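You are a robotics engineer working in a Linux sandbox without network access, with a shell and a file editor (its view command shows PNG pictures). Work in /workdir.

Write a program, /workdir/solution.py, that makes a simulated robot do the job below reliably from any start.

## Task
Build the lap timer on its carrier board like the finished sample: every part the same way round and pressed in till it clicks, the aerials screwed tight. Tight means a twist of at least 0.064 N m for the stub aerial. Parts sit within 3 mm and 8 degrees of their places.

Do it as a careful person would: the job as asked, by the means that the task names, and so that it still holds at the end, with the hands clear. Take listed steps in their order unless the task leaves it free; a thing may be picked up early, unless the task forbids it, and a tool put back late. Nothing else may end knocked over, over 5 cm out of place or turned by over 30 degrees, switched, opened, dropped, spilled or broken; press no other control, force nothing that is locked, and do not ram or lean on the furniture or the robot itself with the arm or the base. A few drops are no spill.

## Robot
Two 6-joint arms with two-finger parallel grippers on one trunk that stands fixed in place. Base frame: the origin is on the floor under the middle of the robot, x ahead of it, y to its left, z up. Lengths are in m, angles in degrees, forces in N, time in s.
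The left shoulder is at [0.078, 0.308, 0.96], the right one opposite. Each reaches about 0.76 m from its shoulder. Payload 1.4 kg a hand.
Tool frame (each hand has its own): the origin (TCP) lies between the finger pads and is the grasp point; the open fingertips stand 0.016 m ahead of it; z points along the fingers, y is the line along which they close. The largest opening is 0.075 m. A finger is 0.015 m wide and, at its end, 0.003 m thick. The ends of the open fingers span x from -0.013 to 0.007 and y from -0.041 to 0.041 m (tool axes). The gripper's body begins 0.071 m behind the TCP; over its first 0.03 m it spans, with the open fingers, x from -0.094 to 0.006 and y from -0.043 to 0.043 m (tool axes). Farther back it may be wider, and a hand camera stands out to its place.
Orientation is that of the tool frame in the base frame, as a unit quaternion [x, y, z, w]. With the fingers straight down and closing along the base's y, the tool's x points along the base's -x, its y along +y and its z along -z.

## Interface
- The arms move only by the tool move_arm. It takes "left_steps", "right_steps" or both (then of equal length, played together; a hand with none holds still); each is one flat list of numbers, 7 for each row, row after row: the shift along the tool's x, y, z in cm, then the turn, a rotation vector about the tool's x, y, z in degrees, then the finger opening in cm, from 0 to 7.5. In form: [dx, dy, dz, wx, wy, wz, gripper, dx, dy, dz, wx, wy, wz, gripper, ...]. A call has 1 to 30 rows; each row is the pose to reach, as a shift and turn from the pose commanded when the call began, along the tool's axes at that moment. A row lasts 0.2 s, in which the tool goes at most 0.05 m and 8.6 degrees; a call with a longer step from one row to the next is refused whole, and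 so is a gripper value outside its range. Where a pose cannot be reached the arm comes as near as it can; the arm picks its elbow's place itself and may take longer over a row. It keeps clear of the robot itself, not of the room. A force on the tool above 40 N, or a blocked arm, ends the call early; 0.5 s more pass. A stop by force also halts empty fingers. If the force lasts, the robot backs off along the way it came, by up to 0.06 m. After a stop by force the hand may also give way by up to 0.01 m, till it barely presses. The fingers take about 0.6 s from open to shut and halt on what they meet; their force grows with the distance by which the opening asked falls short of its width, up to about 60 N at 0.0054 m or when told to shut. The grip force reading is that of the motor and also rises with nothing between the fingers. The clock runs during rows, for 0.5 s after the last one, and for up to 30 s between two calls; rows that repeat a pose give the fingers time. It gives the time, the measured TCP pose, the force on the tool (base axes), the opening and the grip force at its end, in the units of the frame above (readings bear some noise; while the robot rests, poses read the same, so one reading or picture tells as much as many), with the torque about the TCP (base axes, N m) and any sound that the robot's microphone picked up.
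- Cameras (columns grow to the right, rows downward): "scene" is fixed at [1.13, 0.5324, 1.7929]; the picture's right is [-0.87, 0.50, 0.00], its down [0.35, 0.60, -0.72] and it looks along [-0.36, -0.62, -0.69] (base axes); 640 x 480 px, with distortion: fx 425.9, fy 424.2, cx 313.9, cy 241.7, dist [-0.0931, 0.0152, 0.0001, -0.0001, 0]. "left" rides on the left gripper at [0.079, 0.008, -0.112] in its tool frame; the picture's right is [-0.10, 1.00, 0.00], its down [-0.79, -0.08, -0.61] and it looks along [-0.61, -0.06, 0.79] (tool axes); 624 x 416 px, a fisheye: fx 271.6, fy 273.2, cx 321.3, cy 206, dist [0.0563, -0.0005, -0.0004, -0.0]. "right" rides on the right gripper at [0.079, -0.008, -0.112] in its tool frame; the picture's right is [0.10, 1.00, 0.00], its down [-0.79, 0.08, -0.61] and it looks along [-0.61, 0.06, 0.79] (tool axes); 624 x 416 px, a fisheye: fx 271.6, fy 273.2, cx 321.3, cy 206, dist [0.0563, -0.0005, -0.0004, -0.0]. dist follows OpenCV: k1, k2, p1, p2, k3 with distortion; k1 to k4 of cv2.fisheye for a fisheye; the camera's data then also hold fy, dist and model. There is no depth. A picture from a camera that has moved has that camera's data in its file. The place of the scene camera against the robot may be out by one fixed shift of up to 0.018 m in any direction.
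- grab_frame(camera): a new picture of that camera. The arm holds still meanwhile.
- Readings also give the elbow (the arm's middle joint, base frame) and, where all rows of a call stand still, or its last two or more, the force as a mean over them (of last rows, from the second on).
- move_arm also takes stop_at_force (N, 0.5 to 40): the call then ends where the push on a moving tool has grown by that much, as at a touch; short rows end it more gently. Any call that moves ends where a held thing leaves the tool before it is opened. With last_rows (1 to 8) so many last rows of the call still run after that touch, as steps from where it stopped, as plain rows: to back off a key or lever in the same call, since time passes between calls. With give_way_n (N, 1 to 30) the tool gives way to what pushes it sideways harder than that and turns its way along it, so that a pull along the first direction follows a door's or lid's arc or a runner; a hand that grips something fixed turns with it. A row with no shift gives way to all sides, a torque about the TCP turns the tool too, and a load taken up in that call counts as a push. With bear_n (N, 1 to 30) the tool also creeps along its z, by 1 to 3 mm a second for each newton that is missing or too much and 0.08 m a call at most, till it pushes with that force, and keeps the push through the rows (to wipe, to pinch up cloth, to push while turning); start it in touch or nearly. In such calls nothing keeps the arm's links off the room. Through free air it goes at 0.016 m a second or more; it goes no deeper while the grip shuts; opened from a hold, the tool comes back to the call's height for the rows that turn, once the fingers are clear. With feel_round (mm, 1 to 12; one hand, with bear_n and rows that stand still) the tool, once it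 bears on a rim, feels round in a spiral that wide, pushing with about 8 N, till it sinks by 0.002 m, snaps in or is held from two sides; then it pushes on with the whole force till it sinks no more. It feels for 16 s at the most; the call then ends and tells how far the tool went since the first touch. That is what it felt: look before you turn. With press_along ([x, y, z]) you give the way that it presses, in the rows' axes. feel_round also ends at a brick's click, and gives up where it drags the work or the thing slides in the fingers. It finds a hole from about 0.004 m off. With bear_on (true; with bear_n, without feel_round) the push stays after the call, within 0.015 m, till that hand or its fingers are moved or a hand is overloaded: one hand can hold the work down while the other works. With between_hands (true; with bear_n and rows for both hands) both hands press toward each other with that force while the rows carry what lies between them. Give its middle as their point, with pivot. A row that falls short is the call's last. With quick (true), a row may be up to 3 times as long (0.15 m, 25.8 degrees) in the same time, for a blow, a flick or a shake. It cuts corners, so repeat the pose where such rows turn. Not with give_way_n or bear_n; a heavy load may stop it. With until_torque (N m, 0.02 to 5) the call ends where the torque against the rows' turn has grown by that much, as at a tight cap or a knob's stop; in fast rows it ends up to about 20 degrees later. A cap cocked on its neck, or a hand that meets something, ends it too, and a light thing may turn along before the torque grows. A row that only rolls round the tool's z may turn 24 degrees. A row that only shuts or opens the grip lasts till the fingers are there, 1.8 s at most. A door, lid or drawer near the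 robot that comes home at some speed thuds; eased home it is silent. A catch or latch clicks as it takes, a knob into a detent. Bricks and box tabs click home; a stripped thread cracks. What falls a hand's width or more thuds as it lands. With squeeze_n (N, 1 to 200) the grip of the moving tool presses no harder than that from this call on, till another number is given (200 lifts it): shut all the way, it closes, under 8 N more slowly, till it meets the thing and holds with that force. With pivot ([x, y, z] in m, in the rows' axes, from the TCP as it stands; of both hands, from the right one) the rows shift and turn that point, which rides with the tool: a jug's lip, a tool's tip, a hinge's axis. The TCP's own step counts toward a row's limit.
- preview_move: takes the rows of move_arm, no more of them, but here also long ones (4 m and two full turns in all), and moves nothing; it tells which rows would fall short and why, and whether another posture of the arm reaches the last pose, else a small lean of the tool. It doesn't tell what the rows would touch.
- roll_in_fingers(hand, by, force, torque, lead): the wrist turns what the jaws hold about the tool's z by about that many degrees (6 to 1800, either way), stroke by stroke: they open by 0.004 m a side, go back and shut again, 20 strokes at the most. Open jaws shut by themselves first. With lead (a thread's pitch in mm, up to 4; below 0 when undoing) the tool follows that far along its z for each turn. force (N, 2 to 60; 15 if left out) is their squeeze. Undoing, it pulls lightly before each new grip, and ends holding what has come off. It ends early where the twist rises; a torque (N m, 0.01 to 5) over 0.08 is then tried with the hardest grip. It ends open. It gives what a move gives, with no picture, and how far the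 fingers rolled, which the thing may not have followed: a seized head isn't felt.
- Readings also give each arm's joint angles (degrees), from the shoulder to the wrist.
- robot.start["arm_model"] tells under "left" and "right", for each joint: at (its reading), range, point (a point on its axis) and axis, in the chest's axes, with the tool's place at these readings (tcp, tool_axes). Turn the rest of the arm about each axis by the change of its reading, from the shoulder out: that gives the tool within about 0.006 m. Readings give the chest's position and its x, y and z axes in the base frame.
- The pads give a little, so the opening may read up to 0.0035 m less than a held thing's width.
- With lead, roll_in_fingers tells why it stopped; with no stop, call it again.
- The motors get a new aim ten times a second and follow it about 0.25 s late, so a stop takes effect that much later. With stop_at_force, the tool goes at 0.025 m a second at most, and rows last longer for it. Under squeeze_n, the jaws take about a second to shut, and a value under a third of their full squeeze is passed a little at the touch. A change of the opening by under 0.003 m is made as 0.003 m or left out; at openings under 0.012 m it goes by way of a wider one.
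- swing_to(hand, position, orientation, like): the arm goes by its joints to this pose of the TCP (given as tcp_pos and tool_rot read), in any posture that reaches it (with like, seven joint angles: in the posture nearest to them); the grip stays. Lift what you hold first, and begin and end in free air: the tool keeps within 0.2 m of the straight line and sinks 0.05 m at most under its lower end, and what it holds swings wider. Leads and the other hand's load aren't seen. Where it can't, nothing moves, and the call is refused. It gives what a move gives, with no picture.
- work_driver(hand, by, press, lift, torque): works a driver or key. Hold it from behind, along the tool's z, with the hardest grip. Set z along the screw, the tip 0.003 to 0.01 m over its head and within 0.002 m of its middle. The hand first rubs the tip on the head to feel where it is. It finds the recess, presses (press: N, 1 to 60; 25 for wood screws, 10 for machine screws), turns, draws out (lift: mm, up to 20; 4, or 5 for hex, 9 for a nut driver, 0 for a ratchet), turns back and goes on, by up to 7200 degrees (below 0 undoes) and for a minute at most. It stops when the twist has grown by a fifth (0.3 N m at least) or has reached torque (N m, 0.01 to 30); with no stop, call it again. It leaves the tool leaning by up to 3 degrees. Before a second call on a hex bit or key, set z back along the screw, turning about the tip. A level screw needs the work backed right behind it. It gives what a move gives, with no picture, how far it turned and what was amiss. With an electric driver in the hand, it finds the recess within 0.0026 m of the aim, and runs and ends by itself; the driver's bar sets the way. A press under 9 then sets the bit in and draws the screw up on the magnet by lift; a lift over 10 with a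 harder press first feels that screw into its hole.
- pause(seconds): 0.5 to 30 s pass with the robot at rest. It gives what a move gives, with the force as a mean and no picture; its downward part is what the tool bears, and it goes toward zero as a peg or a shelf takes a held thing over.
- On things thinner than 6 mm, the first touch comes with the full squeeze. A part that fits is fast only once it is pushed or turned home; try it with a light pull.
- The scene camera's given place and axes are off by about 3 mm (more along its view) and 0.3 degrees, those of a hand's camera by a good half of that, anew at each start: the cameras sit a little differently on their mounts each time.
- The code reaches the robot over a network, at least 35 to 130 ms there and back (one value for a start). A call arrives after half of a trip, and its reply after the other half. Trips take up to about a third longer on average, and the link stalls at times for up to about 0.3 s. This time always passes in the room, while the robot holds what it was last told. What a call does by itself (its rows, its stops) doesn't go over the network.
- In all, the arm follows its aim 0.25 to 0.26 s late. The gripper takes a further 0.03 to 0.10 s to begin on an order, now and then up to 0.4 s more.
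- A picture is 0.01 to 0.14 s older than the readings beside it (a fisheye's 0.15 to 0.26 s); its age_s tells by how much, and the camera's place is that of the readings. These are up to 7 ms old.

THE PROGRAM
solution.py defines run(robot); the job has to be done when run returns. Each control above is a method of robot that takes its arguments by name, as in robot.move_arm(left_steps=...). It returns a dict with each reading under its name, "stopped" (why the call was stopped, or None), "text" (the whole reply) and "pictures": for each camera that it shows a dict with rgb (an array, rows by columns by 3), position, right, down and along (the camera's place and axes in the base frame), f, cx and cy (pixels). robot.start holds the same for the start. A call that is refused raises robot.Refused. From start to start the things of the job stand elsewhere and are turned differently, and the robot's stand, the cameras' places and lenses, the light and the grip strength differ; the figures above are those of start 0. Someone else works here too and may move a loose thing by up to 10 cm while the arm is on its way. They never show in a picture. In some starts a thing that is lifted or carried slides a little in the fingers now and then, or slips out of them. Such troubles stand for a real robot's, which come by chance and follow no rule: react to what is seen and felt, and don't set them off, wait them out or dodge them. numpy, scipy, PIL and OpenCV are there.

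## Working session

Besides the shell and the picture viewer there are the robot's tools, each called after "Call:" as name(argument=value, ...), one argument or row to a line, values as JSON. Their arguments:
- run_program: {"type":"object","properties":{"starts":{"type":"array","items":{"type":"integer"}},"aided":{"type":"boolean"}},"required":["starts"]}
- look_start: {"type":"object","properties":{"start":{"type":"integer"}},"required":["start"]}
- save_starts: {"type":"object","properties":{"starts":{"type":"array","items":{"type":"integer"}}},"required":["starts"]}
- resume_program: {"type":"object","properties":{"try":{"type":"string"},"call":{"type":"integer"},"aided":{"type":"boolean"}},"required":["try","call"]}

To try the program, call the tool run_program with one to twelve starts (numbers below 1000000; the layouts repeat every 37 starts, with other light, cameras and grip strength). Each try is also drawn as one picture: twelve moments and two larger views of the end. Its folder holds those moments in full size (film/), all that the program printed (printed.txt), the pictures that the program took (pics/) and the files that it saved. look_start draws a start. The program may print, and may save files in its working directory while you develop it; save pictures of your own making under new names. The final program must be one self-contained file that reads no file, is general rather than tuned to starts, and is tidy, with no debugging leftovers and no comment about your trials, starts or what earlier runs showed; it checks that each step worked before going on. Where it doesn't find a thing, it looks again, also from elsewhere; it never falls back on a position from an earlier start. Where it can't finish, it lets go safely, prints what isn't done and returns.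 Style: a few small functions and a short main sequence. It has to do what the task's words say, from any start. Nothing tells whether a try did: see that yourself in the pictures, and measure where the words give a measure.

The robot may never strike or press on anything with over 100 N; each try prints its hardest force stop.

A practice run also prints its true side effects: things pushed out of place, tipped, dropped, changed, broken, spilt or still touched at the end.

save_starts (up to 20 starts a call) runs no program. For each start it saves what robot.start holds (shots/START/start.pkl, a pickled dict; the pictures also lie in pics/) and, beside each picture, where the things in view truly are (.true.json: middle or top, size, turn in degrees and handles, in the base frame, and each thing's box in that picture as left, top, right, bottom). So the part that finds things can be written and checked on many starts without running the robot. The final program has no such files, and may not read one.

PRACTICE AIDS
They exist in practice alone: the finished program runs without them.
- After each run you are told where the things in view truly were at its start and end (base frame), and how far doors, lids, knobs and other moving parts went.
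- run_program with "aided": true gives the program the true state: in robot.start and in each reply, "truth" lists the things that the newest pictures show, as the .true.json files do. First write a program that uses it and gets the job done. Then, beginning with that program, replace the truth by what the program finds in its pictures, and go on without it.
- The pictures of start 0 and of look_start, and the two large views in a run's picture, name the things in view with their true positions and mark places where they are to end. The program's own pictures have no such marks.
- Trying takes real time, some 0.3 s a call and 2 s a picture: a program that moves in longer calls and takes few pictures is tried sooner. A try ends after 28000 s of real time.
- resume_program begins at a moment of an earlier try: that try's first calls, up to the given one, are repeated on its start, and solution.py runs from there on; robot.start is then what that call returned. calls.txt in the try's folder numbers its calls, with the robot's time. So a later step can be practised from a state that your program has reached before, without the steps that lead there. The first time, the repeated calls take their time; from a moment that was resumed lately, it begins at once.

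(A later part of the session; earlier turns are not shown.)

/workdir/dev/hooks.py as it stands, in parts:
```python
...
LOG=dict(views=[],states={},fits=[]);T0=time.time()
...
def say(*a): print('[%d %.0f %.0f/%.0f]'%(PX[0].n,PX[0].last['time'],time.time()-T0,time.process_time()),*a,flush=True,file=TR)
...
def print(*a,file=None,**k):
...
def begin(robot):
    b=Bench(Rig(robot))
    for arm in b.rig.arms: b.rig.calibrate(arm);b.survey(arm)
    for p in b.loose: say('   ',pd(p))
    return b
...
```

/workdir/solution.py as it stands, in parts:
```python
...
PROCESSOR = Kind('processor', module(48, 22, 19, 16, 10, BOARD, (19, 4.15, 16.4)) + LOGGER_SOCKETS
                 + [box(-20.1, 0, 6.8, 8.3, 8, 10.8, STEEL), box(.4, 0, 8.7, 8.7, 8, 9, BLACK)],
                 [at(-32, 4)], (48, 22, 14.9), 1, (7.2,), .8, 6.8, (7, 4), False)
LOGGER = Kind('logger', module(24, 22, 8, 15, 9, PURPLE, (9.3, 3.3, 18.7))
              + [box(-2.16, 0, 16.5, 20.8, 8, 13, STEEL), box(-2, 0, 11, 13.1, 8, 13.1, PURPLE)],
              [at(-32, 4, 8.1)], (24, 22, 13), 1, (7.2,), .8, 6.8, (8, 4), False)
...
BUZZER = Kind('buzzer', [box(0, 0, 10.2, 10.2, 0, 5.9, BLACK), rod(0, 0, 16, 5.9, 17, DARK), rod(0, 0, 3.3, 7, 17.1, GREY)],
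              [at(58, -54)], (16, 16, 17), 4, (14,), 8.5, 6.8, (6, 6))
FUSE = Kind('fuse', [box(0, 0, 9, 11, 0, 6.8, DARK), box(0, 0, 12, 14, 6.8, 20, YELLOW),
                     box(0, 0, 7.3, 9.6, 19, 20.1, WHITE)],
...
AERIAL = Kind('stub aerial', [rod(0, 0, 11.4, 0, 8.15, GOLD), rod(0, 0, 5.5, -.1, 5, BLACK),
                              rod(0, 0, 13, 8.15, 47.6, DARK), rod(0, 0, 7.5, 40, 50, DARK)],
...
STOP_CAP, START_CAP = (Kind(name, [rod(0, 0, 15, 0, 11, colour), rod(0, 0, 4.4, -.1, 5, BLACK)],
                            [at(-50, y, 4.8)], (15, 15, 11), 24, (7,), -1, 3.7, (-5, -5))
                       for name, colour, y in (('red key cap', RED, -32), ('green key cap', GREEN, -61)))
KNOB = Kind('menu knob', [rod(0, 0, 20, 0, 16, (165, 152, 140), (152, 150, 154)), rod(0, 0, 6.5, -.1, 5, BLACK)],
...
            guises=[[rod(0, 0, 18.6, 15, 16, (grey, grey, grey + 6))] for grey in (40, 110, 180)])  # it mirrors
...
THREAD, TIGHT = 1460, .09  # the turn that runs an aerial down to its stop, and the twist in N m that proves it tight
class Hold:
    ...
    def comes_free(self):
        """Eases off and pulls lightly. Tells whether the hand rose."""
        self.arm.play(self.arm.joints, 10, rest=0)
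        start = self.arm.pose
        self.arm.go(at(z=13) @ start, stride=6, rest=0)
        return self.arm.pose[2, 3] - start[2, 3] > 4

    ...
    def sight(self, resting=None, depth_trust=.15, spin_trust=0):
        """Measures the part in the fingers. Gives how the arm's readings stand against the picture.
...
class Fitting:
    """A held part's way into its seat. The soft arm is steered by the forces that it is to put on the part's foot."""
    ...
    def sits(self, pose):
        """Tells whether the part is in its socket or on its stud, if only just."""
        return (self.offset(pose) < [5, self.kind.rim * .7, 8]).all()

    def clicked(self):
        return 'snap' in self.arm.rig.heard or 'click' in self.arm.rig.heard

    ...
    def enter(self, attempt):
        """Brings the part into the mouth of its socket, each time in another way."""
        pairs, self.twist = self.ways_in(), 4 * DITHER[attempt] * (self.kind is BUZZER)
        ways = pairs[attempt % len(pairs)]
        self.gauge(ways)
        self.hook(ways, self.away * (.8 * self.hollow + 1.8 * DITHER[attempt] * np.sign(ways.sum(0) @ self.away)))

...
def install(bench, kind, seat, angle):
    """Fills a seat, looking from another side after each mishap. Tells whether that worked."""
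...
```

```bash
cd /workdir; cat src/b_models.py src/g_bench.py; cat dev/x5.py; sed -n 560,625p runs/fake3/trace.txt | cut -c1-220
```

```text
# ---------------------------------------------------------------- the carrier, the bench, the parts, the hand

BLACK, DARK, GREY, SILVER, WHITE = (28, 28, 30), (38, 36, 38), (120, 120, 120), (180, 180, 182), (195, 195, 196)
RED, GREEN, GOLD, BOARD = (190, 48, 42), (70, 180, 86), (165, 130, 52), (42, 92, 60)
ORANGE, YELLOW, BRICK, MAROON = (204, 106, 55), (182, 150, 38), (135, 38, 30), (95, 16, 14)
PURPLE, NAVY, BLUE, STEEL = (88, 52, 135), (28, 52, 115), (66, 132, 175), (138, 136, 142)
WOOD, PINK, PLANK, SLATE = (183, 155, 106), (197, 140, 158), (173, 149, 116), (130, 130, 132)
CARRIER_HEIGHT = 771.6
BENCH = -11.6
ROWS = (-81, -27, 27, 81)


def socket(x, y, length, width, low=0.0):
    walls = [box(x + s * (length - 1.5) / 2, y, 1.5, width, low, low + 6.8, GREY, WHITE) for s in (1, -1)]
    walls += [box(x, y + s * (width - 1.5) / 2, length - 3, 1.5, low, low + 6.8, GREY, WHITE) for s in (1, -1)]
    for wall in walls:
        wall.colours[wall.normals[:, :2] @ (wall.corners.mean(0)[:2] - [x, y]) < -.5] = 74
    return walls + [box(x, y, length - 1.5, width - 1.5, low, low + .3, (45, 45, 45))]


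def legend(x, y, length, width, colour=(115, 150, 132)):
    return [box(x, y, length, width, 0, .05, colour)]


def bay(x, y, length, width, spacing, far, near):
    """The two sockets of a module and the print round them."""
    solids = socket(x + spacing, y, 8.05, far + 3.6) + socket(x - spacing, y, 8.05, near + 3.6)
    for s in (1, -1):
        solids += legend(x + s * (length + 3) / 2, y, .6, width + 3, WHITE)
        solids += legend(x, y + s * (width + 3) / 2, length + 3, .6, WHITE)
    return solids + legend(x, y, 4.5, min(width - 3, 29))


def carrier():
    solids = [box(0, 0, 140.6, 219.6, -2, 0, BOARD), box(0, 0, 146.3, 225.6, BENCH, -2, (68, 70, 84))]
    for y in ROWS:
        solids += bay(30, y, 28, 24, 10, 18, 11)
        solids += [rod(58, y, 11, 0, 5.9, GOLD, sides=6), rod(58, y, 5.5, 0, 10.8, GOLD, sides=10)]
    solids += bay(-32, 4, 48, 22, 19, 16, 10) + bay(-10, -44, 26, 40, 9, 26, 14) + bay(-10, -93, 24, 20, 8, 15, 9)
    solids += socket(58, 54, 12.6, 14.6) + socket(58, -54, 13.6, 13.6)
    for y, colour in ((-32, RED), (-61, GREEN)):
        solids += [box(-50, y, 11.8, 11.8, 0, 4.8, colour), rod(-50, y, 3.9, 0, 8.5, DARK, sides=8)]
    solids += [box(-50, -93, 12.8, 12.8, 0, 6.7, (100, 98, 108)), rod(-50, -93, 6, 0, 16, GREY, sides=10)]
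    for x in (-14, -50):
        solids += [box(x, 68, 19, 72, 0, 1.8, DARK), box(x, 33.6, 19, 3.2, 0, 13.8, DARK, RED),
                   box(x, 102.4, 19, 3.2, 0, 13.8, DARK),
                   box(x, 53.2, 2.3, 9.6, 0, 1.9, RED), box(x, 53.2, 9.6, 2.3, 0, 1.9, RED)]
        solids += [box(x + a, 68 + b, 2.7, 7.6, 0, 10.8, DARK) for a in (10.9, -10.9) for b in (23.7, -23.7)]
    solids += [rod(x, y, 6, 0, 1.5, GREY, sides=8) for x in (66, -66) for y in (105.5, -105.5)]
    for words in ((45, 54, 4, 15), (45, -54, 3.5, 19), (-62, -32, 5, 18), (-62, -61, 4.5, 19), (-64, -91, 5, 19),
                  (-66, 67, 4.5, 52)):
        solids += legend(*words)
    return solids


def module(length, width, spacing, far, near, colour, strip):
    """A module's two headers, its board and its white strip, which marks the +x end."""
    x, along, across = strip
    return [box(spacing, 0, 4.5, far, 0, 6.4, BLACK), box(-spacing, 0, 4.5, near, 0, 6.4, BLACK),
            box(0, 0, length, width, 6.4, 8, colour), box(x, 0, along, across, 6.4, 8.2, WHITE)]


@dataclass(eq=False)
class Kind:
    """A sort of part. Its origin is the middle of its underside; a cell's is its minus end."""
    name: str
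    solids: list
    seats: list       # its poses on the finished board
    size: tuple
    symmetry: int     # how many turns about z look and fit alike
    holds: tuple      # heights at which it may be gripped
    floor: float      # how low the fingertips may reach on it when it goes in
    rim: float        # how far over its seat it rests when it misses
    lean: tuple       # how far it is tipped along x and y to hook an edge into its socket; below 0 if it has the hole
    round: bool = True
    guises: tuple = ()  # what else it may look like

    @cached_property
    def bulk(self):
        """Points all through it, about its middle."""
        points = (np.indices((11, 11, 11)).reshape(3, -1).T - 5) / 11 * self.size
        inside = [((points + [0, 0, self.size[2] / 2]) @ s.normals.T <= s.offsets).all(1) for s in self.solids]
        return points[np.any(inside, 0)]


LOGGER_SOCKETS = socket(8, 0, 8.05, 17.7, 8.1) + socket(-8, 0, 8.05, 11.7, 8.1)
FINS = [box(-3, y * 3.53, 17.2, 1.15, 8, 16, MAROON, BRICK) for y in range(-2, 3)]
RECEIVER = Kind('video receiver', module(28, 24, 10, 18, 11, BLACK, (11.66, 3.3, 20))
                + [box(-2.05, 0, 21.3, 22.1, 8, 15, SILVER), box(4.4, 0, 5, 17, 8, 15.1, ORANGE)],
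                [at(30, y) for y in ROWS], (28, 24, 15), 1, (7.2,), .8, 6.8, (8, 4), False)
PROCESSOR = Kind('processor', module(48, 22, 19, 16, 10, BOARD, (19, 4.15, 16.4)) + LOGGER_SOCKETS
                 + [box(-20.1, 0, 6.8, 8.3, 8, 10.8, STEEL), box(.4, 0, 8.7, 8.7, 8, 9, BLACK)],
                 [at(-32, 4)], (48, 22, 14.9), 1, (7.2,), .8, 6.8, (7, 4), False)
LOGGER = Kind('logger', module(24, 22, 8, 15, 9, PURPLE, (9.3, 3.3, 18.7))
              + [box(-2.16, 0, 16.5, 20.8, 8, 13, STEEL), box(-2, 0, 11, 13.1, 8, 13.1, PURPLE)],
              [at(-32, 4, 8.1)], (24, 22, 13), 1, (7.2,), .8, 6.8, (8, 4), False)
DISPLAY = Kind('display', module(26, 40, 9, 26, 14, NAVY, (10.6, 3.1, 28.5)) + [box(-2.3, 0, 20, 38.9, 8, 14, BLACK)],
               [at(-10, -44)], (26, 40, 14), 1, (7.2,), .8, 6.8, (8, 4), False)
POWER = Kind('power module', module(24, 20, 8, 15, 9, BRICK, (9.1, 3.3, 16.6)) + FINS + [box(-3, 0, 17.2, 14, 8, 10, MAROON)],
             [at(-10, -93)], (24, 20, 16), 1, (7.2,), .8, 6.8, (8, 4), False)
BUZZER = Kind('buzzer', [box(0, 0, 10.2, 10.2, 0, 5.9, BLACK), rod(0, 0, 16, 5.9, 17, DARK), rod(0, 0, 3.3, 7, 17.1, GREY)],
              [at(58, -54)], (16, 16, 17), 4, (14,), 8.5, 6.8, (6, 6))
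FUSE = Kind('fuse', [box(0, 0, 9, 11, 0, 6.8, DARK), box(0, 0, 12, 14, 6.8, 20, YELLOW),
                     box(0, 0, 7.3, 9.6, 19, 20.1, WHITE)],
            [at(58, 54)], (12, 14, 20), 2, (15.5,), 8.5, 6.8, (6, 6), False)
CELL = Kind('cell', [rod(0, 0, 18, 0, 53.9, BLUE), rod(0, 0, 18.1, 53.9, 64.2, RED), rod(0, 0, 7, 60, 65.5, SILVER)],
            [at(x, 100.5, 10.8) @ turn('x', 90) for x in (-14, -50)], (18, 18, 65), 24, (32.5,), -1, 12, (0, 4))
AERIAL = Kind('stub aerial', [rod(0, 0, 11.4, 0, 8.15, GOLD), rod(0, 0, 5.5, -.1, 5, BLACK),
                              rod(0, 0, 13, 8.15, 47.6, DARK), rod(0, 0, 7.5, 40, 50, DARK)],
              [at(58, y, 5.9) for y in ROWS], (13, 13, 50), 24, (27, 40), 10, 4.9, (-4, -4))
STOP_CAP, START_CAP = (Kind(name, [rod(0, 0, 15, 0, 11, colour), rod(0, 0, 4.4, -.1, 5, BLACK)],
                            [at(-50, y, 4.8)], (15, 15, 11), 24, (7,), -1, 3.7, (-5, -5))
                       for name, colour, y in (('red key cap', RED, -32), ('green key cap', GREEN, -61)))
KNOB = Kind('menu knob', [rod(0, 0, 20, 0, 16, (165, 152, 140), (152, 150, 154)), rod(0, 0, 6.5, -.1, 5, BLACK)],
            [at(-50, -93, 8)], (20, 20, 16), 24, (9,), -1, 8, (-5, -5),
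            guises=[[rod(0, 0, 18.6, 15, 16, (grey, grey, grey + 6))] for grey in (40, 110, 180)])  # it mirrors
KINDS = (FUSE, BUZZER, AERIAL, RECEIVER, POWER, DISPLAY, PROCESSOR, LOGGER, CELL, KNOB, START_CAP, STOP_CAP)


def kit_tray():
    solids = [box(-38, 234, 203, 168, 0, 10, PLANK)] + [rod(42, y, 5, 0, 16, SILVER) for y in (168, 212, 256, 300)]
    for x in (-16, -68):
        solids += [box(x, 234, 18.5, 64, 0, 12, PLANK)]
        solids += [box(x + a, 234 + b, 2.6, 8, 0, 21, PLANK) for a in (10.7, -10.7) for b in (24, -24)]
    return moved(at(z=BENCH), solids)


CARRIER = carrier()
TABLE = box(20.5, -176, 400, 1050, -32, BENCH, (90, 60, 45), WOOD)
LEDGE = box(20.5, 449, 400, 200, -50, -32, SLATE)  # the lower table at the bench's left end
MAT = [box(-77.5, -290, 128, 280, BENCH, BENCH + 6, PINK)]
TRAY = kit_tray()
SAMPLE = moved(at(97.4, -300.2, -1.5), CARRIER + [s for k in KINDS for seat in k.seats for s in moved(seat, k.solids)])
SIGN = [rod(168, -143, 72, BENCH, 2, DARK), box(170, -143, 30, 110, BENCH, 130, DARK)]
SCALE, DRONE = box(180, 250, 172, 152, BENCH, 8, DARK), box(200, -520, 190, 170, BENCH, 90, DARK)
BIN = box(60, 450, 394, 146, -32, -2, DARK)
FIXTURES = SAMPLE + SIGN + [SCALE, DRONE, BIN]

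# Cross-sections of a finger from tip to root: tool z, front x, back x, thickness.
FINGER = np.array([(16, 5, -6, 3), (-13, 6.6, -30.7, 7), (-38, 7, -55, 17), (-48, 7, -95, 23), (-71, 7, -95, 24)])


def finger_rings(opening, side):
    return np.array([[(x, side * (opening / 2 + y), z) for x, y in ((front, .4), (front, t), (back, t), (back, .5))]
                     for z, front, back, t in FINGER])


def hand_solids(opening):
    rings = [finger_rings(opening, side) for side in (1, -1)]
    pieces = [hull(np.r_[r[i], r[i + 1]], DARK) for i in range(len(FINGER) - 1) for r in rings]
    return pieces + [box(-44, 0, 100, 86, -101, -69, DARK)]


# ---------------------------------------------------------------- keeping track of the bench

RIGHT_STATIONS = ((-10, -170), (-90, -90), (-90, -230), (-90, -370), (-70, -510))
LEFT_STATIONS = ((-110, 30), (-90, 160), (-80, 280), (10, 230))
ALL_STATIONS = [(x, y) for x in (-110, 10) for y in range(-545, 380, 115)]
ANGLES = (((0, 20, -20), -10), ((40, 25), 10), ((-40, -25), 10), ((0, 20, -20), 30))  # yaws and least pitch of a look


class Bench:
    """What the robot knows of the loose parts, the fitted ones and all that stands about."""

    def __init__(self, rig):
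        self.rig, self.loose, self.fitted = rig, [], []
        self.mat, self.tray, self.carrier = MAT, TRAY, np.eye(4)  # fitted parts' poses are given on the carrier
        self.failures = []  # hand poses with which a step went wrong
        self.missed = []  # parts that were not where they seemed to be
        self.furniture = self.ground = height_map([TABLE, LEDGE, *FIXTURES])

    def board(self):
        return CARRIER + [solid for part in self.fitted for solid in part.solids]

    def update(self):
        """Renews the heights of what is fixed and of the room that a travelling hand must keep."""
        self.ground = height_map(self.mat + self.tray + moved(self.carrier, self.board()), self.furniture)
        heights = height_map([solid for part in self.loose for solid in part.solids], self.ground)
        self.rig.skyline = cv2.dilate(heights.clip(22), np.ones((51, 51))) + 20

    def seats_left(self, kind):
        return len(kind.seats) - sum(part.kind is kind for part in self.fitted)

    def loose_of(self, kind):
        return [part for part in self.loose if part.kind is kind]

    def lies_level(self, part):
        return support(self.ground, part)[1] < .5 and (part.kind.symmetry > 1 or part.pose[2, 2] > .5)

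    def look(self, arm, held=()):
        """A picture, placed by the carrier where that is near. Follows the carrier if it has slid."""
        view = arm.look()
        read, others = view.camera, [(part.kind.solids, inv(self.carrier) @ part.pose) for part in held]
        distance = norm((origin(view.tool) - origin(self.carrier))[:2] / [1.3, 1])
        for reaches in ((16,), (45, 12))[:int(distance < 180) + int(distance < 110)]:
            view.camera = inv(self.carrier) @ read
            view.information = register(view, self.board(), others, reaches)
            if view.information is not None:
                x, y, _, _, _, yaw = gap(np.eye(4), read @ inv(view.camera))
                slid = gap(self.carrier, at(x, y) @ turn('z', yaw))
                if distance < 110 and norm(slid * [1, 1, 0, 0, 0, 2]) > 8:
                    self.carrier = at(x, y) @ turn('z', yaw)
                view.camera = self.carrier @ view.camera
                return view
        view.camera = read
        return view

    def look_at(self, arm, point, distance, angle=0):
        self.rig.use(arm)
        arm.opening = 75
        arm.travel(arm.viewpoint(point, distance, *ANGLES[angle % len(ANGLES)]))
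        return self.look(arm)

    def scan(self, view, centre, radius):
        """Renews the loose parts round a point from a picture. Gives those that it shows."""
        self.update()
        found = Scan(self, view).parts([kind for kind in KINDS if self.seats_left(kind)], centre, radius)
        for known, doubted in ((self.fitted, 2), (self.missed, .5 * (radius > 60))):
            found = [new for new in found if new.quality > doubted
                     or all(part.kind is not new.kind or norm(part.middle - new.middle) > 20 for part in known)]
        found = [part for part in found if view.shows(part.solids)]
        self.loose = found + [old for old in self.loose if all(norm(old.middle - new.middle) > 13 for new in found)
                              and not (norm((old.middle - centre)[:2]) < radius - 12 and view.shows(old.solids))]
        self.update()
        return found

    def survey(self, arm):
        """Looks over the arm's half of the bench."""
        points = [np.array([x, y, 0.]) for x, y in (LEFT_STATIONS if arm.side > 0 else RIGHT_STATIONS)]
        views = [self.look_at(arm, point, 250) for point in points]
        for view in views:
            if view.information is None:
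                view.information = register(view, SAMPLE, doubt=10)
            if view.information is not None:
                self.rig.learn(arm, view, view.information)
        if arm.side > 0:
            self.tray = shifted_as_seen(views[1:], TRAY)
        else:
            self.mat = shifted_as_seen(views[1:], MAT)
        for view, point in zip(views, points):
            self.scan(view, point, 125)

    def search(self, kind, angle):
        """Looks all over the bench till a part of this kind turns up; first where one is likeliest."""
        lost = [part.middle[:2] for part in self.missed if part.kind is kind] or [np.array([-100, 250])]
        surplus = [part for part in self.loose if len(self.loose_of(part.kind)) > self.seats_left(part.kind)]
        looks = [(*part.middle[:2], 170, 60) for part in sorted(surplus, key=lambda part: part.quality)]
        looks += [(*point, 240, 125) for point in sorted(ALL_STATIONS, key=lambda point: norm(point - lost[-1]))]
        for x, y, distance, radius in looks:
            point = np.array([x, y, 0.])
            self.scan(self.look_at(self.rig.arm_near(point), point, distance, angle), point, radius)
            if self.loose_of(kind):
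                return
        raise Missing('no loose %s was found' % kind.name)

    def spot(self, part, arm, angle):
        """The part as a close look shows it now. If it has gone, a wider look follows."""
        centre, angle = part.middle, 3 - angle if part.kind is BUZZER else angle
        found = [new for new in self.scan(self.look_at(arm, centre, 170, angle), centre, 60) if new.kind is part.kind]
        if found:
            return min(found, key=lambda new: norm(new.middle - centre))
        self.loose = [other for other in self.loose if other is not part]
        self.scan(self.look_at(arm, centre, 250, angle + 1), centre, 125)
        self.missed.append(part)
        raise Trouble('the %s is not where it was' % part.kind.name)

    def locate(self, view, part, guess, prior, reach):
        """Fits a part to a picture near its last pose. Gives how well it matches, and the pose."""
        near = [(other.kind.solids, other.pose) for other in self.loose
                if other is not part and 13 < norm(other.middle - part.middle) < 70]
        things = [(self.board(), self.carrier), *near]
        scenery = things + [([TABLE, LEDGE, BIN, *self.mat, *self.tray], np.eye(4))]
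        fits = [(*likeness(view, solids, part.pose, scenery, reach), solids) for solids in (part.kind.solids, *part.kind.guises)]
        _, pose, solids = max(fits, key=lambda fit: fit[0])
        pose, spin = align(view, solids, pose, guess, prior, things)[0], np.eye(4)
        if part.kind is BUZZER:  # only its small plug shows its turn
            spin = max(turn('z', np.arange(-45, 45, 5)), key=lambda spin: likeness(view, solids, pose @ spin, scenery)[0])
            solids, prior = moved(spin, solids), inv(inv(prior) + np.diag([0, 0, 0, 0, 0, 100]))
            pose = align(view, solids, pose, guess, prior, things, (1.3, .9, .9, .9))[0]
        return likeness(view, solids, pose, scenery)[0], pose @ spin

    def refine(self, view, part, reach):
        """Fits a loose part to a picture, as far as the ground leaves it free. Gives how well it matches."""
        height = .7 + support(self.ground, part)[1] * .4
        tilt, axes = .7 if self.lies_level(part) else 5, inv(part.pose) @ at(*part.middle)
        match, part.pose = self.locate(view, part, part.pose, spread(4, 4, height, tilt, tilt, 10, pose=axes), reach)
        return match


def main(robot):
    b=Bench(Rig(robot));rig=b.rig;rig.skyline[:]=100
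    right,left=rig.arms;left.park();arm=right;rng=np.random.default_rng(0);out=[]
    while len(out)<260:
        y,yaw,pitch,z=rng.uniform(-350,250),rng.uniform(-180,180),rng.choice([-40,-30,-10,0,20,40,55]),rng.choice([770,770,850])
        poses=pointing((np.linspace(470,240,24),y,z),yaw,pitch)
        ok=arm.slack(rig.base@poses)>1
        if ok.sum()<5: continue
        poses=poses[ok];q=inverse(arm.side,poses)[0]
        rows=np.vstack([np.linspace(arm.aim,q[0],7)[1:-1],q])
        steps=gap(forward(arm.side,arm.aim),forward(arm.side,rows));steps=np.c_[steps[:,:3]/10,steps[:,3:],np.full(len(rows),3.)]
        try: r=robot.preview_move(right_steps=steps.ravel().tolist())
        except robot.Refused: continue
        out.append((poses,q,r['text']))
    pickle.dump(out,open('prev.pkl','wb'))
[828 1303 245/246]    lower 8 1 [ 0.1  0.  -0. ] lag [-2.8 -2.9 -2.4  2.4 -3.3 -3.2]
[830 1305 246/248]    locate v167 m0.98 moved [ 1.  -0.1 -0.4  0.1 -0.   0.1] reg [-0.3 -0.1  0.1 -0.   0.  -0. ]
[830 1305 246/248]    ON [-5.   3.3  8.1 -3.8 -7.4 -0. ] raw [-1.4  3.   6.8 -3.8 -7.4  0. ] slip [-2.  -0.3  3.2  0.   0.1 -0. ] m0.98 want z8.9
[833 1309 246/248]    lower 8 1 [ 0.   0.1 -0. ] lag [-2.8 -2.9 -2.4  2.4 -3.3 -3.2]
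[834 1315 246/248]    HOOKED [-1.  1.] [ 1.8 -0.1] [-0.7 -1.4  3.7 -3.8 -6.8 -0.1]
[835 1319 246/248]    <move_arm> {'heard': 'snap'}
[835 1319 246/248]    PUSH 21 True [-2.6  0.1  1.1  0.1 -0.1  0.1]
[838 1322 246/248] INSTALL power module [-10. -93.   0.]
[841 1329 249/250]    locate v168 m1.00 moved [-0.  -0.1  0.3 -0.3 -1.   0.2] reg None
[841 1329 249/250]    locate v168 m1.00 moved [ 0.1  0.1  0.2 -0.  -0.3 -2. ] reg None
[841 1329 249/250]  scan v168 [-140.4 -284.1    2.2] ['power module [-140.5 -284.1    1.9] yaw -165 tilt 0 q0.84']
[841 1329 251/252]  take power module [-140.5 -284.1    1.9] yaw -165 tilt 0 q0.84 right p0 y15 l-0 cost 9.9
[843 1333 251/252]    lower 12 0 [ 1.5 -0.4  2.4] lag [-2.7 -2.8 -2.5  2.5 -2.6 -2.5]
[844 1333 251/252]    locate v169 m1.00 moved [ 0.   0.   0.1 -0.1  0.4 -0.1] reg None
[845 1335 251/252]    lower 26 0 [ 0. -0.  0.] lag [-2.6 -2.9 -2.4  2.4 -2.5 -2.7]
[846 1336 251/252]   ABANDON w13.8 [-140.4 -284.    13.2]
[849 1339 251/252] TROUBLE the hand does not hold the power module squarely 
[851 1341 254/255]    locate v170 m1.00 moved [-0.  -0.   0.3 -0.  -0.   0. ] reg None
[851 1341 254/255]  scan v170 [-140.4 -284.1    2. ] ['power module [-140.3 -284.     2. ] yaw -165 tilt 0 q0.94']
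[851 1341 256/257]  take power module [-140.3 -284.     2. ] yaw -165 tilt 0 q0.94 right p0 y-75 l-0 cost 9.9
[853 1347 256/257]    lower 12 0 [ 1.5 -0.4  2.6] lag [-2.8 -2.9 -2.4  2.3 -2.9 -3.4]
[854 1347 256/257]    locate v171 m1.00 moved [-0.1  0.   0.1  0.2 -0.1 -0. ] reg None
[855 1350 256/257]    lower 26 0 [ 0.   0.1 -0. ] lag [-2.5 -2.4 -3.2  3.4 -2.5 -2.1]
[856 1351 256/257]   ABANDON w20.3 [-140.5 -284.1   13.3]
[859 1354 256/257] TROUBLE the hand does not hold the power module squarely 
[861 1357 259/260]    locate v172 m1.00 moved [-1.8 -0.3  1.1  0.1  3.8  0. ] reg None
[861 1357 259/260]  scan v172 [-140.5 -284.     2.1] ['power module [-140.9 -284.3    1.6] yaw -165 tilt 0 q0.86']
[861 1357 261/262]  take power module [-140.9 -284.3    1.6] yaw -165 tilt 0 q0.86 right p0 y105 l-0 cost 9.9
[863 1363 261/262]    lower 12 0 [1.6 0.  2.1] lag [-2.8 -2.6 -2.8  2.6 -2.8 -2.1]
[864 1363 261/262]    locate v173 m1.00 moved [-0.3  0.1  0.4 -0.3  0.6  0.1] reg None
[865 1365 261/262]    lower 26 0 [-0. -0.  0.] lag [-2.4 -2.4 -3.2  3.1 -2.1 -1.7]
[866 1366 261/262]   ABANDON w20.3 [-141.  -284.2   13.1]
[869 1369 261/262] TROUBLE the hand does not hold the power module squarely 
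[871 1373 264/265]    locate v174 m1.00 moved [-0.8 -0.4  0.3 -0.2 -0.1 -0.3] reg None
[871 1373 273/274]  scan v174 [-141.1 -284.2    2. ] ['power module [-141.7 -284.4    2. ] yaw -165 tilt 0 q0.81']
[871 1373 274/276]  take power module [-141.7 -284.4    2. ] yaw -165 tilt 0 q0.81 right p30 y15 l-0 cost 12.5
[873 1376 275/276]    lower 12 0 [ 1.7 -0.2  2.1] lag [-2.5 -2.6 -2.9  3.  -2.5 -3. ]
[874 1376 275/276]    locate v175 m1.00 moved [-0.1 -0.   0.1  0.1  0.   0.1] reg None
[875 1378 275/276]    lower 26 0 [ 0. -0.  0.] lag [-2.8 -2.6 -2.9  3.  -2.8 -2.3]
[878 1381 275/276]    FREE True 13.0
[880 1382 275/276]    locate v176 m1.00 moved [ 0.  -0.1  0.   0.1  0.1  0. ] reg None
[880 1382 275/276]   taken w18.6 slip [ 0.   0.2  0.   0.1 -0.  -0. ]
[880 1382 275/276]   goal stage (array([-144. ,  -81. ,  -11.6]), 'p30 y60 l0', 'slack 30')
[882 1386 275/276]    lower 12 0 [2.2 0.1 2.8] lag [-2.8 -2.6 -3.   3.1 -2.7 -2.8]
[883 1388 275/276]    lower 16 1 [ 0.   0.1 -4.8] lag [-2.8 -2.6 -3.   3.1 -2.7 -2.8]
[889 1400 276/277]    locate v177 m1.00 moved [ 0.1 -0.2  0.1  0.2  0.   3. ] reg [ 0.1  0.4  0.  -0.   0.  -0. ]
[889 1400 276/278]    locate v177 m1.00 moved [ 0.  -0.  -0.1 -0.1  0.  -0.2] reg [ 0.1  0.4  0.  -0.   0.  -0. ]
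[889 1400 277/278]    locate v177 m1.00 moved [-0.3 -0.6 -0.1 -0.2 -0.  -0.2] reg [ 0.1  0.4  0.  -0.   0.  -0. ]
[889 1400 277/278]    locate v177 m1.00 moved [ 0.1  0.  -0.1  0.   0.   2.7] reg [ 0.1  0.4  0.  -0.   0.  -0. ]
[889 1400 277/278]    locate v177 m1.00 moved [-0.   0.2 -0.   0.   0.   1.2] reg [ 0.1  0.4  0.  -0.   0.  -0. ]
[889 1400 281/282]  scan v177 [-144.   -81.    -3.6] ['power module [-143.9  -81.2   -3.5] yaw -120 tilt 0 q0.92', 'display [-124.  -136.    -4.7] yaw -3 tilt 0 q0.79', 'green key cap [-110.   -54.4   -6.1] yaw 30 tilt 0
[889 1400 281/282]  take power module [-143.9  -81.2   -3.5] yaw -120 tilt 0 q0.92 left p15 y-120 l-0 cost 1.6
[891 1405 281/282]    lower 12 0 [ 1.9 -0.1  2.8] lag [-2.9 -2.5 -2.9  3.  -3.  -3.4]
[892 1405 282/283]    locate v178 m1.00 moved [ 0.1 -0.2 -0.1 -0.  -0.   0.1] reg [ 0.3  0.4  0.1 -0.   0.1  0. ]
[893 1407 282/283]    lower 26 0 [-0.1 -0.1  0.1] lag [-2.8 -3.  -2.2  2.1 -3.  -2.2]
[894 1408 282/283]   ABANDON w13.8 [-142.5  -79.     7. ]
[897 1411 282/283] TROUBLE the hand does not hold the power module squarely 
[899 1415 283/284]    locate v179 m1.00 moved [-0.   0.   0.1  0.1 -0.1  0.1] reg [0.1 0.3 0.3 0.1 0.1 0. ]
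[899 1415 283/284]    locate v179 m1.00 moved [-0.4 -0.7  0.2 -0.  -0.1 -0. ] reg [0.1 0.3 0.3 0.1 0.1 0. ]
[899 1415 284/285]    locate v179 m1.00 moved [-0.1 -0.   0.1  0.   0.1 -0. ] reg [0.1 0.3 0.3 0.1 0.1 0. ]
[899 1415 284/285]    locate v179 m1.00 moved [ 0.2 -0.1  0.1  0.1  0.1 -0. ] reg [0.1 0.3 0.3 0.1 0.1 0. ]
[899 1415 284/285]    locate v179 m1.00 moved [ 0.  -0.1  0.   0.  -0.  -0.8] reg [0.1 0.3 0.3 0.1 0.1 0. ]
[899 1415 284/285]    locate v179 m1.00 moved [-0.4 -0.3  0.   0.   0.   0.5] reg [0.1 0.3 0.3 0.1 0.1 0. ]
[899 1415 284/285]  scan v179 [-143.8  -81.4   -3.6] ['display [-124.1 -135.9   -4.4] yaw -3 tilt 0 q0.83', 'power module [-143.9  -81.4   -3.5] yaw -120 tilt 0 q0.84', 'green key cap [-110.   -54.6   -6. ] yaw 29 tilt 0
[899 1415 284/285]  take power module [-143.9  -81.4   -3.5] yaw -120 tilt 0 q0.84 left p30 y-120 l-0 cost 6.1
[901 1420 284/285]    lower 12 0 [ 2.  -0.1  3. ] lag [-2.6 -2.5 -3.   3.3 -2.5 -3.4]
```

```bash
cd /workdir; cat > dev/x6.py <<'EOF'
PATIENCE=1150
_stroke=Fitting.stroke
def stroke(s,angle,force,**k):
    test=isinstance(s,Fastening) and 350<s.hold.part.turned<600
    if test: k=dict(swing=4,until_torque=TIGHT);force=1
    _stroke(s,angle,force,**k)
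    if test:
        say('   TORQUETEST',s.arm.stopped);s.arm.stopped=None
Fitting.stroke=stroke
_plug=Fitting.plug
def plug(s):
    if s.kind is PROCESSOR and not LOG.get('forced'):
        s.enter(0);s.hold.sight(depth_trust=.6)
        if s.sits(s.hold.part.pose) and not s.clicked():
            LOG['forced']=1;say('  FORCED');return False
        if s.clicked(): return True
        s.hold.comes_free()
    return _plug(s)
Fitting.plug=plug
def main(robot):
    b=begin(robot)
    far=-b.rig.base[0,3]>580
    todo=[(KNOB,0),(START_CAP,0),(STOP_CAP,0)]+([(FUSE,0),(AERIAL,1),(AERIAL,0),(BUZZER,0),(AERIAL,3)] if far else [(BUZZER,0),(AERIAL,2),(PROCESSOR,0),(LOGGER,0),(AERIAL,3)])
    for kind,row in todo:
        if b.rig.time<PATIENCE: print(kind.name,row,install(b,kind,kind.seats[row],0),b.rig.time)
EOF
export OMP_NUM_THREADS=1 OPENBLAS_NUM_THREADS=1; python build.py dev/hooks.py dev/x6.py; python -c "import ast;ast.parse(open('solution.py').read())"; tail -3 solution.py; cat build.py; sed -n 1,200p fake.py | head -80; (while true; do echo $(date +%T) $(free -m | sed -n 2p); sleep 30; done > free029.log 2>&1 &) 
```

```text
    todo=[(KNOB,0),(START_CAP,0),(STOP_CAP,0)]+([(FUSE,0),(AERIAL,1),(AERIAL,0),(BUZZER,0),(AERIAL,3)] if far else [(BUZZER,0),(AERIAL,2),(PROCESSOR,0),(LOGGER,0),(AERIAL,3)])
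    for kind,row in todo:
        if b.rig.time<PATIENCE: print(kind.name,row,install(b,kind,kind.seats[row],0),b.rig.time)
"""build.py [extra dev file ...]: concatenates src/*.py (+ dev files) into solution.py; lib.py = src only"""
import sys,glob
src=''.join(open(f).read() for f in sorted(glob.glob('/workdir/src/*.py')))
src=src.rstrip('\n')+'\n'
open('/workdir/lib.py','w').write(src)
open('/workdir/solution.py','w').write(src+''.join('\n\n'+open(f).read() for f in sys.argv[1:]))
"""fake.py START [slip] : runs solution.py on a crude kinematic stand-in, to catch logic errors"""
import sys,os,importlib.util,time
import pl
from dl import *
class Fake:
    class Refused(Exception): pass
    def __init__(s,st,trouble=0):
        s.start=common_dev.start(st);c=-origin(locate_carrier(s.start['pictures']['scene']))[:2];c=np.round(c/50)*50
        s.base=at(*-c,-CARRIER_HEIGHT);s.parts=pl.parts(st,c);s.rng=np.random.default_rng(st);s.t=0;s.trouble=trouble;s.A={};s.seated=set()
        for n,side in(('left',1),('right',-1)):
            p=frame(Rotation.from_quat(s.start[n+'_tool_rot']).as_matrix(),np.multiply(s.start[n+'_tcp_pos'],1e3))
            s.A[n]=dict(side=side,cmd=p,pose=p,w=75,held=None,lens=Lens(s.start['pictures'][n]))
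        s.G=height_map([TABLE,*MAT,TRAY[0]]);s.H=height_map(CARRIER,s.G)
    def true(s,a,pose=None):
        q=inverse(a['side'],a['pose'] if pose is None else pose)[0];return s.base@forward(a['side'],q+misreading(q,np.zeros(17)))
    def reply(s,**k):
        r=dict(time=s.t,stopped=None,text='');r.update(k)
        for n,a in s.A.items():
            r.update({n+'_tcp_pos':(origin(a['pose'])/1e3).round(4).tolist(),n+'_tool_rot':Rotation.from_matrix(a['pose'][:3,:3]).as_quat().round(3).tolist(),n+'_grip_width':a['w']/1e3,n+'_contact_force':[0,0,0],n+'_ft_torque':[0,0,0]})
        return r
    def drop(s,p):
        m=p.middle+np.r_[s.rng.normal(0,6,2),0];R=rests(p.kind);R=R[0] if s.rng.random()<.6 else R[s.rng.integers(len(R))]
        p.pose=at(m[0],m[1],max(BENCH,height_at(s.H,m)))@turn('z',s.rng.uniform(0,360))@R;print('FAKE dropped',p.kind.name,p.middle)
    def move_arm(s,**k):
        n='left' if 'left_steps' in k else 'right';a=s.A[n];rows=np.reshape(k[n+'_steps'],(-1,7));c0=a['cmd'];heard=''
        assert len(rows)<=30
        for r in rows:
            c=c0@step(np.r_[r[:3]*10,r[3:6]]);g=gap(a['cmd'],c)
            if norm(g[:3])>50 or norm(g[3:])>8.6: raise s.Refused('step %s'%g)
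            a['cmd']=c;p=a['held'];s.t+=.2
            if p is None: a['pose']=c;continue
            new=s.true(a,c)@a['rel'];seat=min(p.kind.seats,key=lambda t:norm(origin(t)-origin(p.pose)));near=norm((origin(seat)-origin(p.pose))[:2])<8
            if p in s.seated:
                if p.kind is AERIAL and norm(origin(new)-origin(seat))<5: a['pose']=c;p.pose=new
                continue
            depth=origin(seat)[2]+p.kind.rim-origin(new)[2] if near else height_at(s.G,p.middle)-put(new,corners(p.kind.solids))[:,2].min()
            if depth<=0: a['pose']=c;p.pose=new;a['touch']=False
            elif not a.get('touch'): a['pose']=at(z=depth)@c if depth<8 else a['pose'];p.pose=s.true(a)@a['rel'];a['touch']=True
            if near and depth>(10 if p.kind is AERIAL else 40) and norm((origin(seat)-origin(p.pose))[:2])<8 and s.rng.random()<.12:
                tw=min((seat@turn('z',i*360/p.kind.symmetry) for i in range(p.kind.symmetry)),key=lambda t:norm(gap(t,p.pose)[3:]))
                if norm(gap(tw,p.pose)[3:])<16: a['pose']=inv(s.base)@tw@inv(p.pose)@s.base@a['pose'];p.pose=tw;a['rel']=inv(s.true(a))@tw;s.seated.add(p);heard='snap'
            if s.trouble and depth<-15 and s.rng.random()<s.trouble: s.drop(p);a['held']=None;a['w']=0;return s.reply(stopped='the thing left the hand')
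        o=rows[-1,6]*10;s.t+=.5
        if 'until_torque' in k: return s.reply(stopped='torque')
        if o>0:
            a['w']=o
            if a['held'] and a['held'] not in s.seated:
                p=a['held'];h=corners(p.solids)[:,2].min()-height_at(s.G,p.middle)
                if h>3: s.drop(p)
            a['held']=None
        elif a['w']>0 and a['held'] is None:
            T=s.true(a);a['w']=0
            for p in s.parts:
                line=put(T,[(x,y,z) for y in np.arange(-38,38,.25) for x,z in((0,14),(0,8),(-4,14),(4,14))]);inside=np.any([(line@x.normals.T<=x.offsets).all(1) for x in p.solids],0)
                if inside.any():
                    ys=np.repeat(np.arange(-38,38,.25),4)[inside]
                    if abs(ys.mean())<9:
                        if p not in s.seated: p.pose=T@at(y=-(ys.max()+ys.min())/2)@inv(T)@p.pose
                        a.update(w=np.ptp(ys)-1.2,held=p,rel=inv(T)@p.pose,touch=True);break
        if s.trouble and s.rng.random()<s.trouble and len(rows)>8:
            P=[p for p in s.parts if p not in s.seated and all(x['held'] is not p for x in s.A.values())]
            if P:
                p=P[s.rng.integers(len(P))];m=p.middle+np.r_[s.rng.uniform(-70,70,2),0]
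                if abs(height_at(grow(s.H,25),m)-height_at(s.G,p.middle))<.1 and m[0]>-165 and m[0]<0 and min(norm(q.middle-m) for q in s.parts)>40: p.pose=at(*m-p.middle)@p.pose;print('FAKE moved',p.kind.name)
        return s.reply(heard=heard)
    def swing_to(s,hand,position,orientation,like):
        a=s.A[hand];a['cmd']=a['pose']=frame(Rotation.from_quat(orientation).as_matrix(),np.multiply(position,1e3));return s.reply()
    def grab_frame(s,camera):
        a=s.A[camera];m=at(78.9,7.7*a['side'],-112.3)@turn('z',90+5.6*a['side'])@turn('x',-37.75);T=s.true(a);eye=inv(T@m)
        D=Drawing(a['lens'],[([TABLE,*MAT,*TRAY,*CARRIER,*FIXTURES],eye),(hand_solids(a['w']+1.2*(a['held'] is not None)),inv(m))]+[(p.solids,eye) for p in s.parts],np.s_[0:416,0:624])
        up=D.normals[:,2:].clip(0,1);C=D.colours*(SIDE_LIGHT+up*np.subtract(1,SIDE_LIGHT));C[0]=90
        rgb=(blur(mean4(C.astype(F32)[D.face]),.7)+s.rng.normal(0,2,(416,624,3))).clip(0,255).astype(np.uint8);c=a['pose']@m
        return s.reply(pictures={camera:dict(s.start['pictures'][camera],rgb=rgb,position=origin(c)/1e3,right=c[:3,0],down=c[:3,1],along=c[:3,2])})
if __name__=='__main__':
    st=int(sys.argv[1]);f=Fake(st,float(sys.argv[2]) if len(sys.argv)>2 else 0);d=f'/workdir/runs/fake{st}';os.makedirs(d,exist_ok=True);os.system(f'cp /workdir/solution.py {d}/');os.chdir(d);sys.path.insert(0,d)
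    import solution;solution.run(f);print('FAKE',st,'seated',len(f.seated),'sim time',round(f.t),'cpu',round(time.process_time()),[p.kind.name for p in f.parts if p not in f.seated][:6])
```

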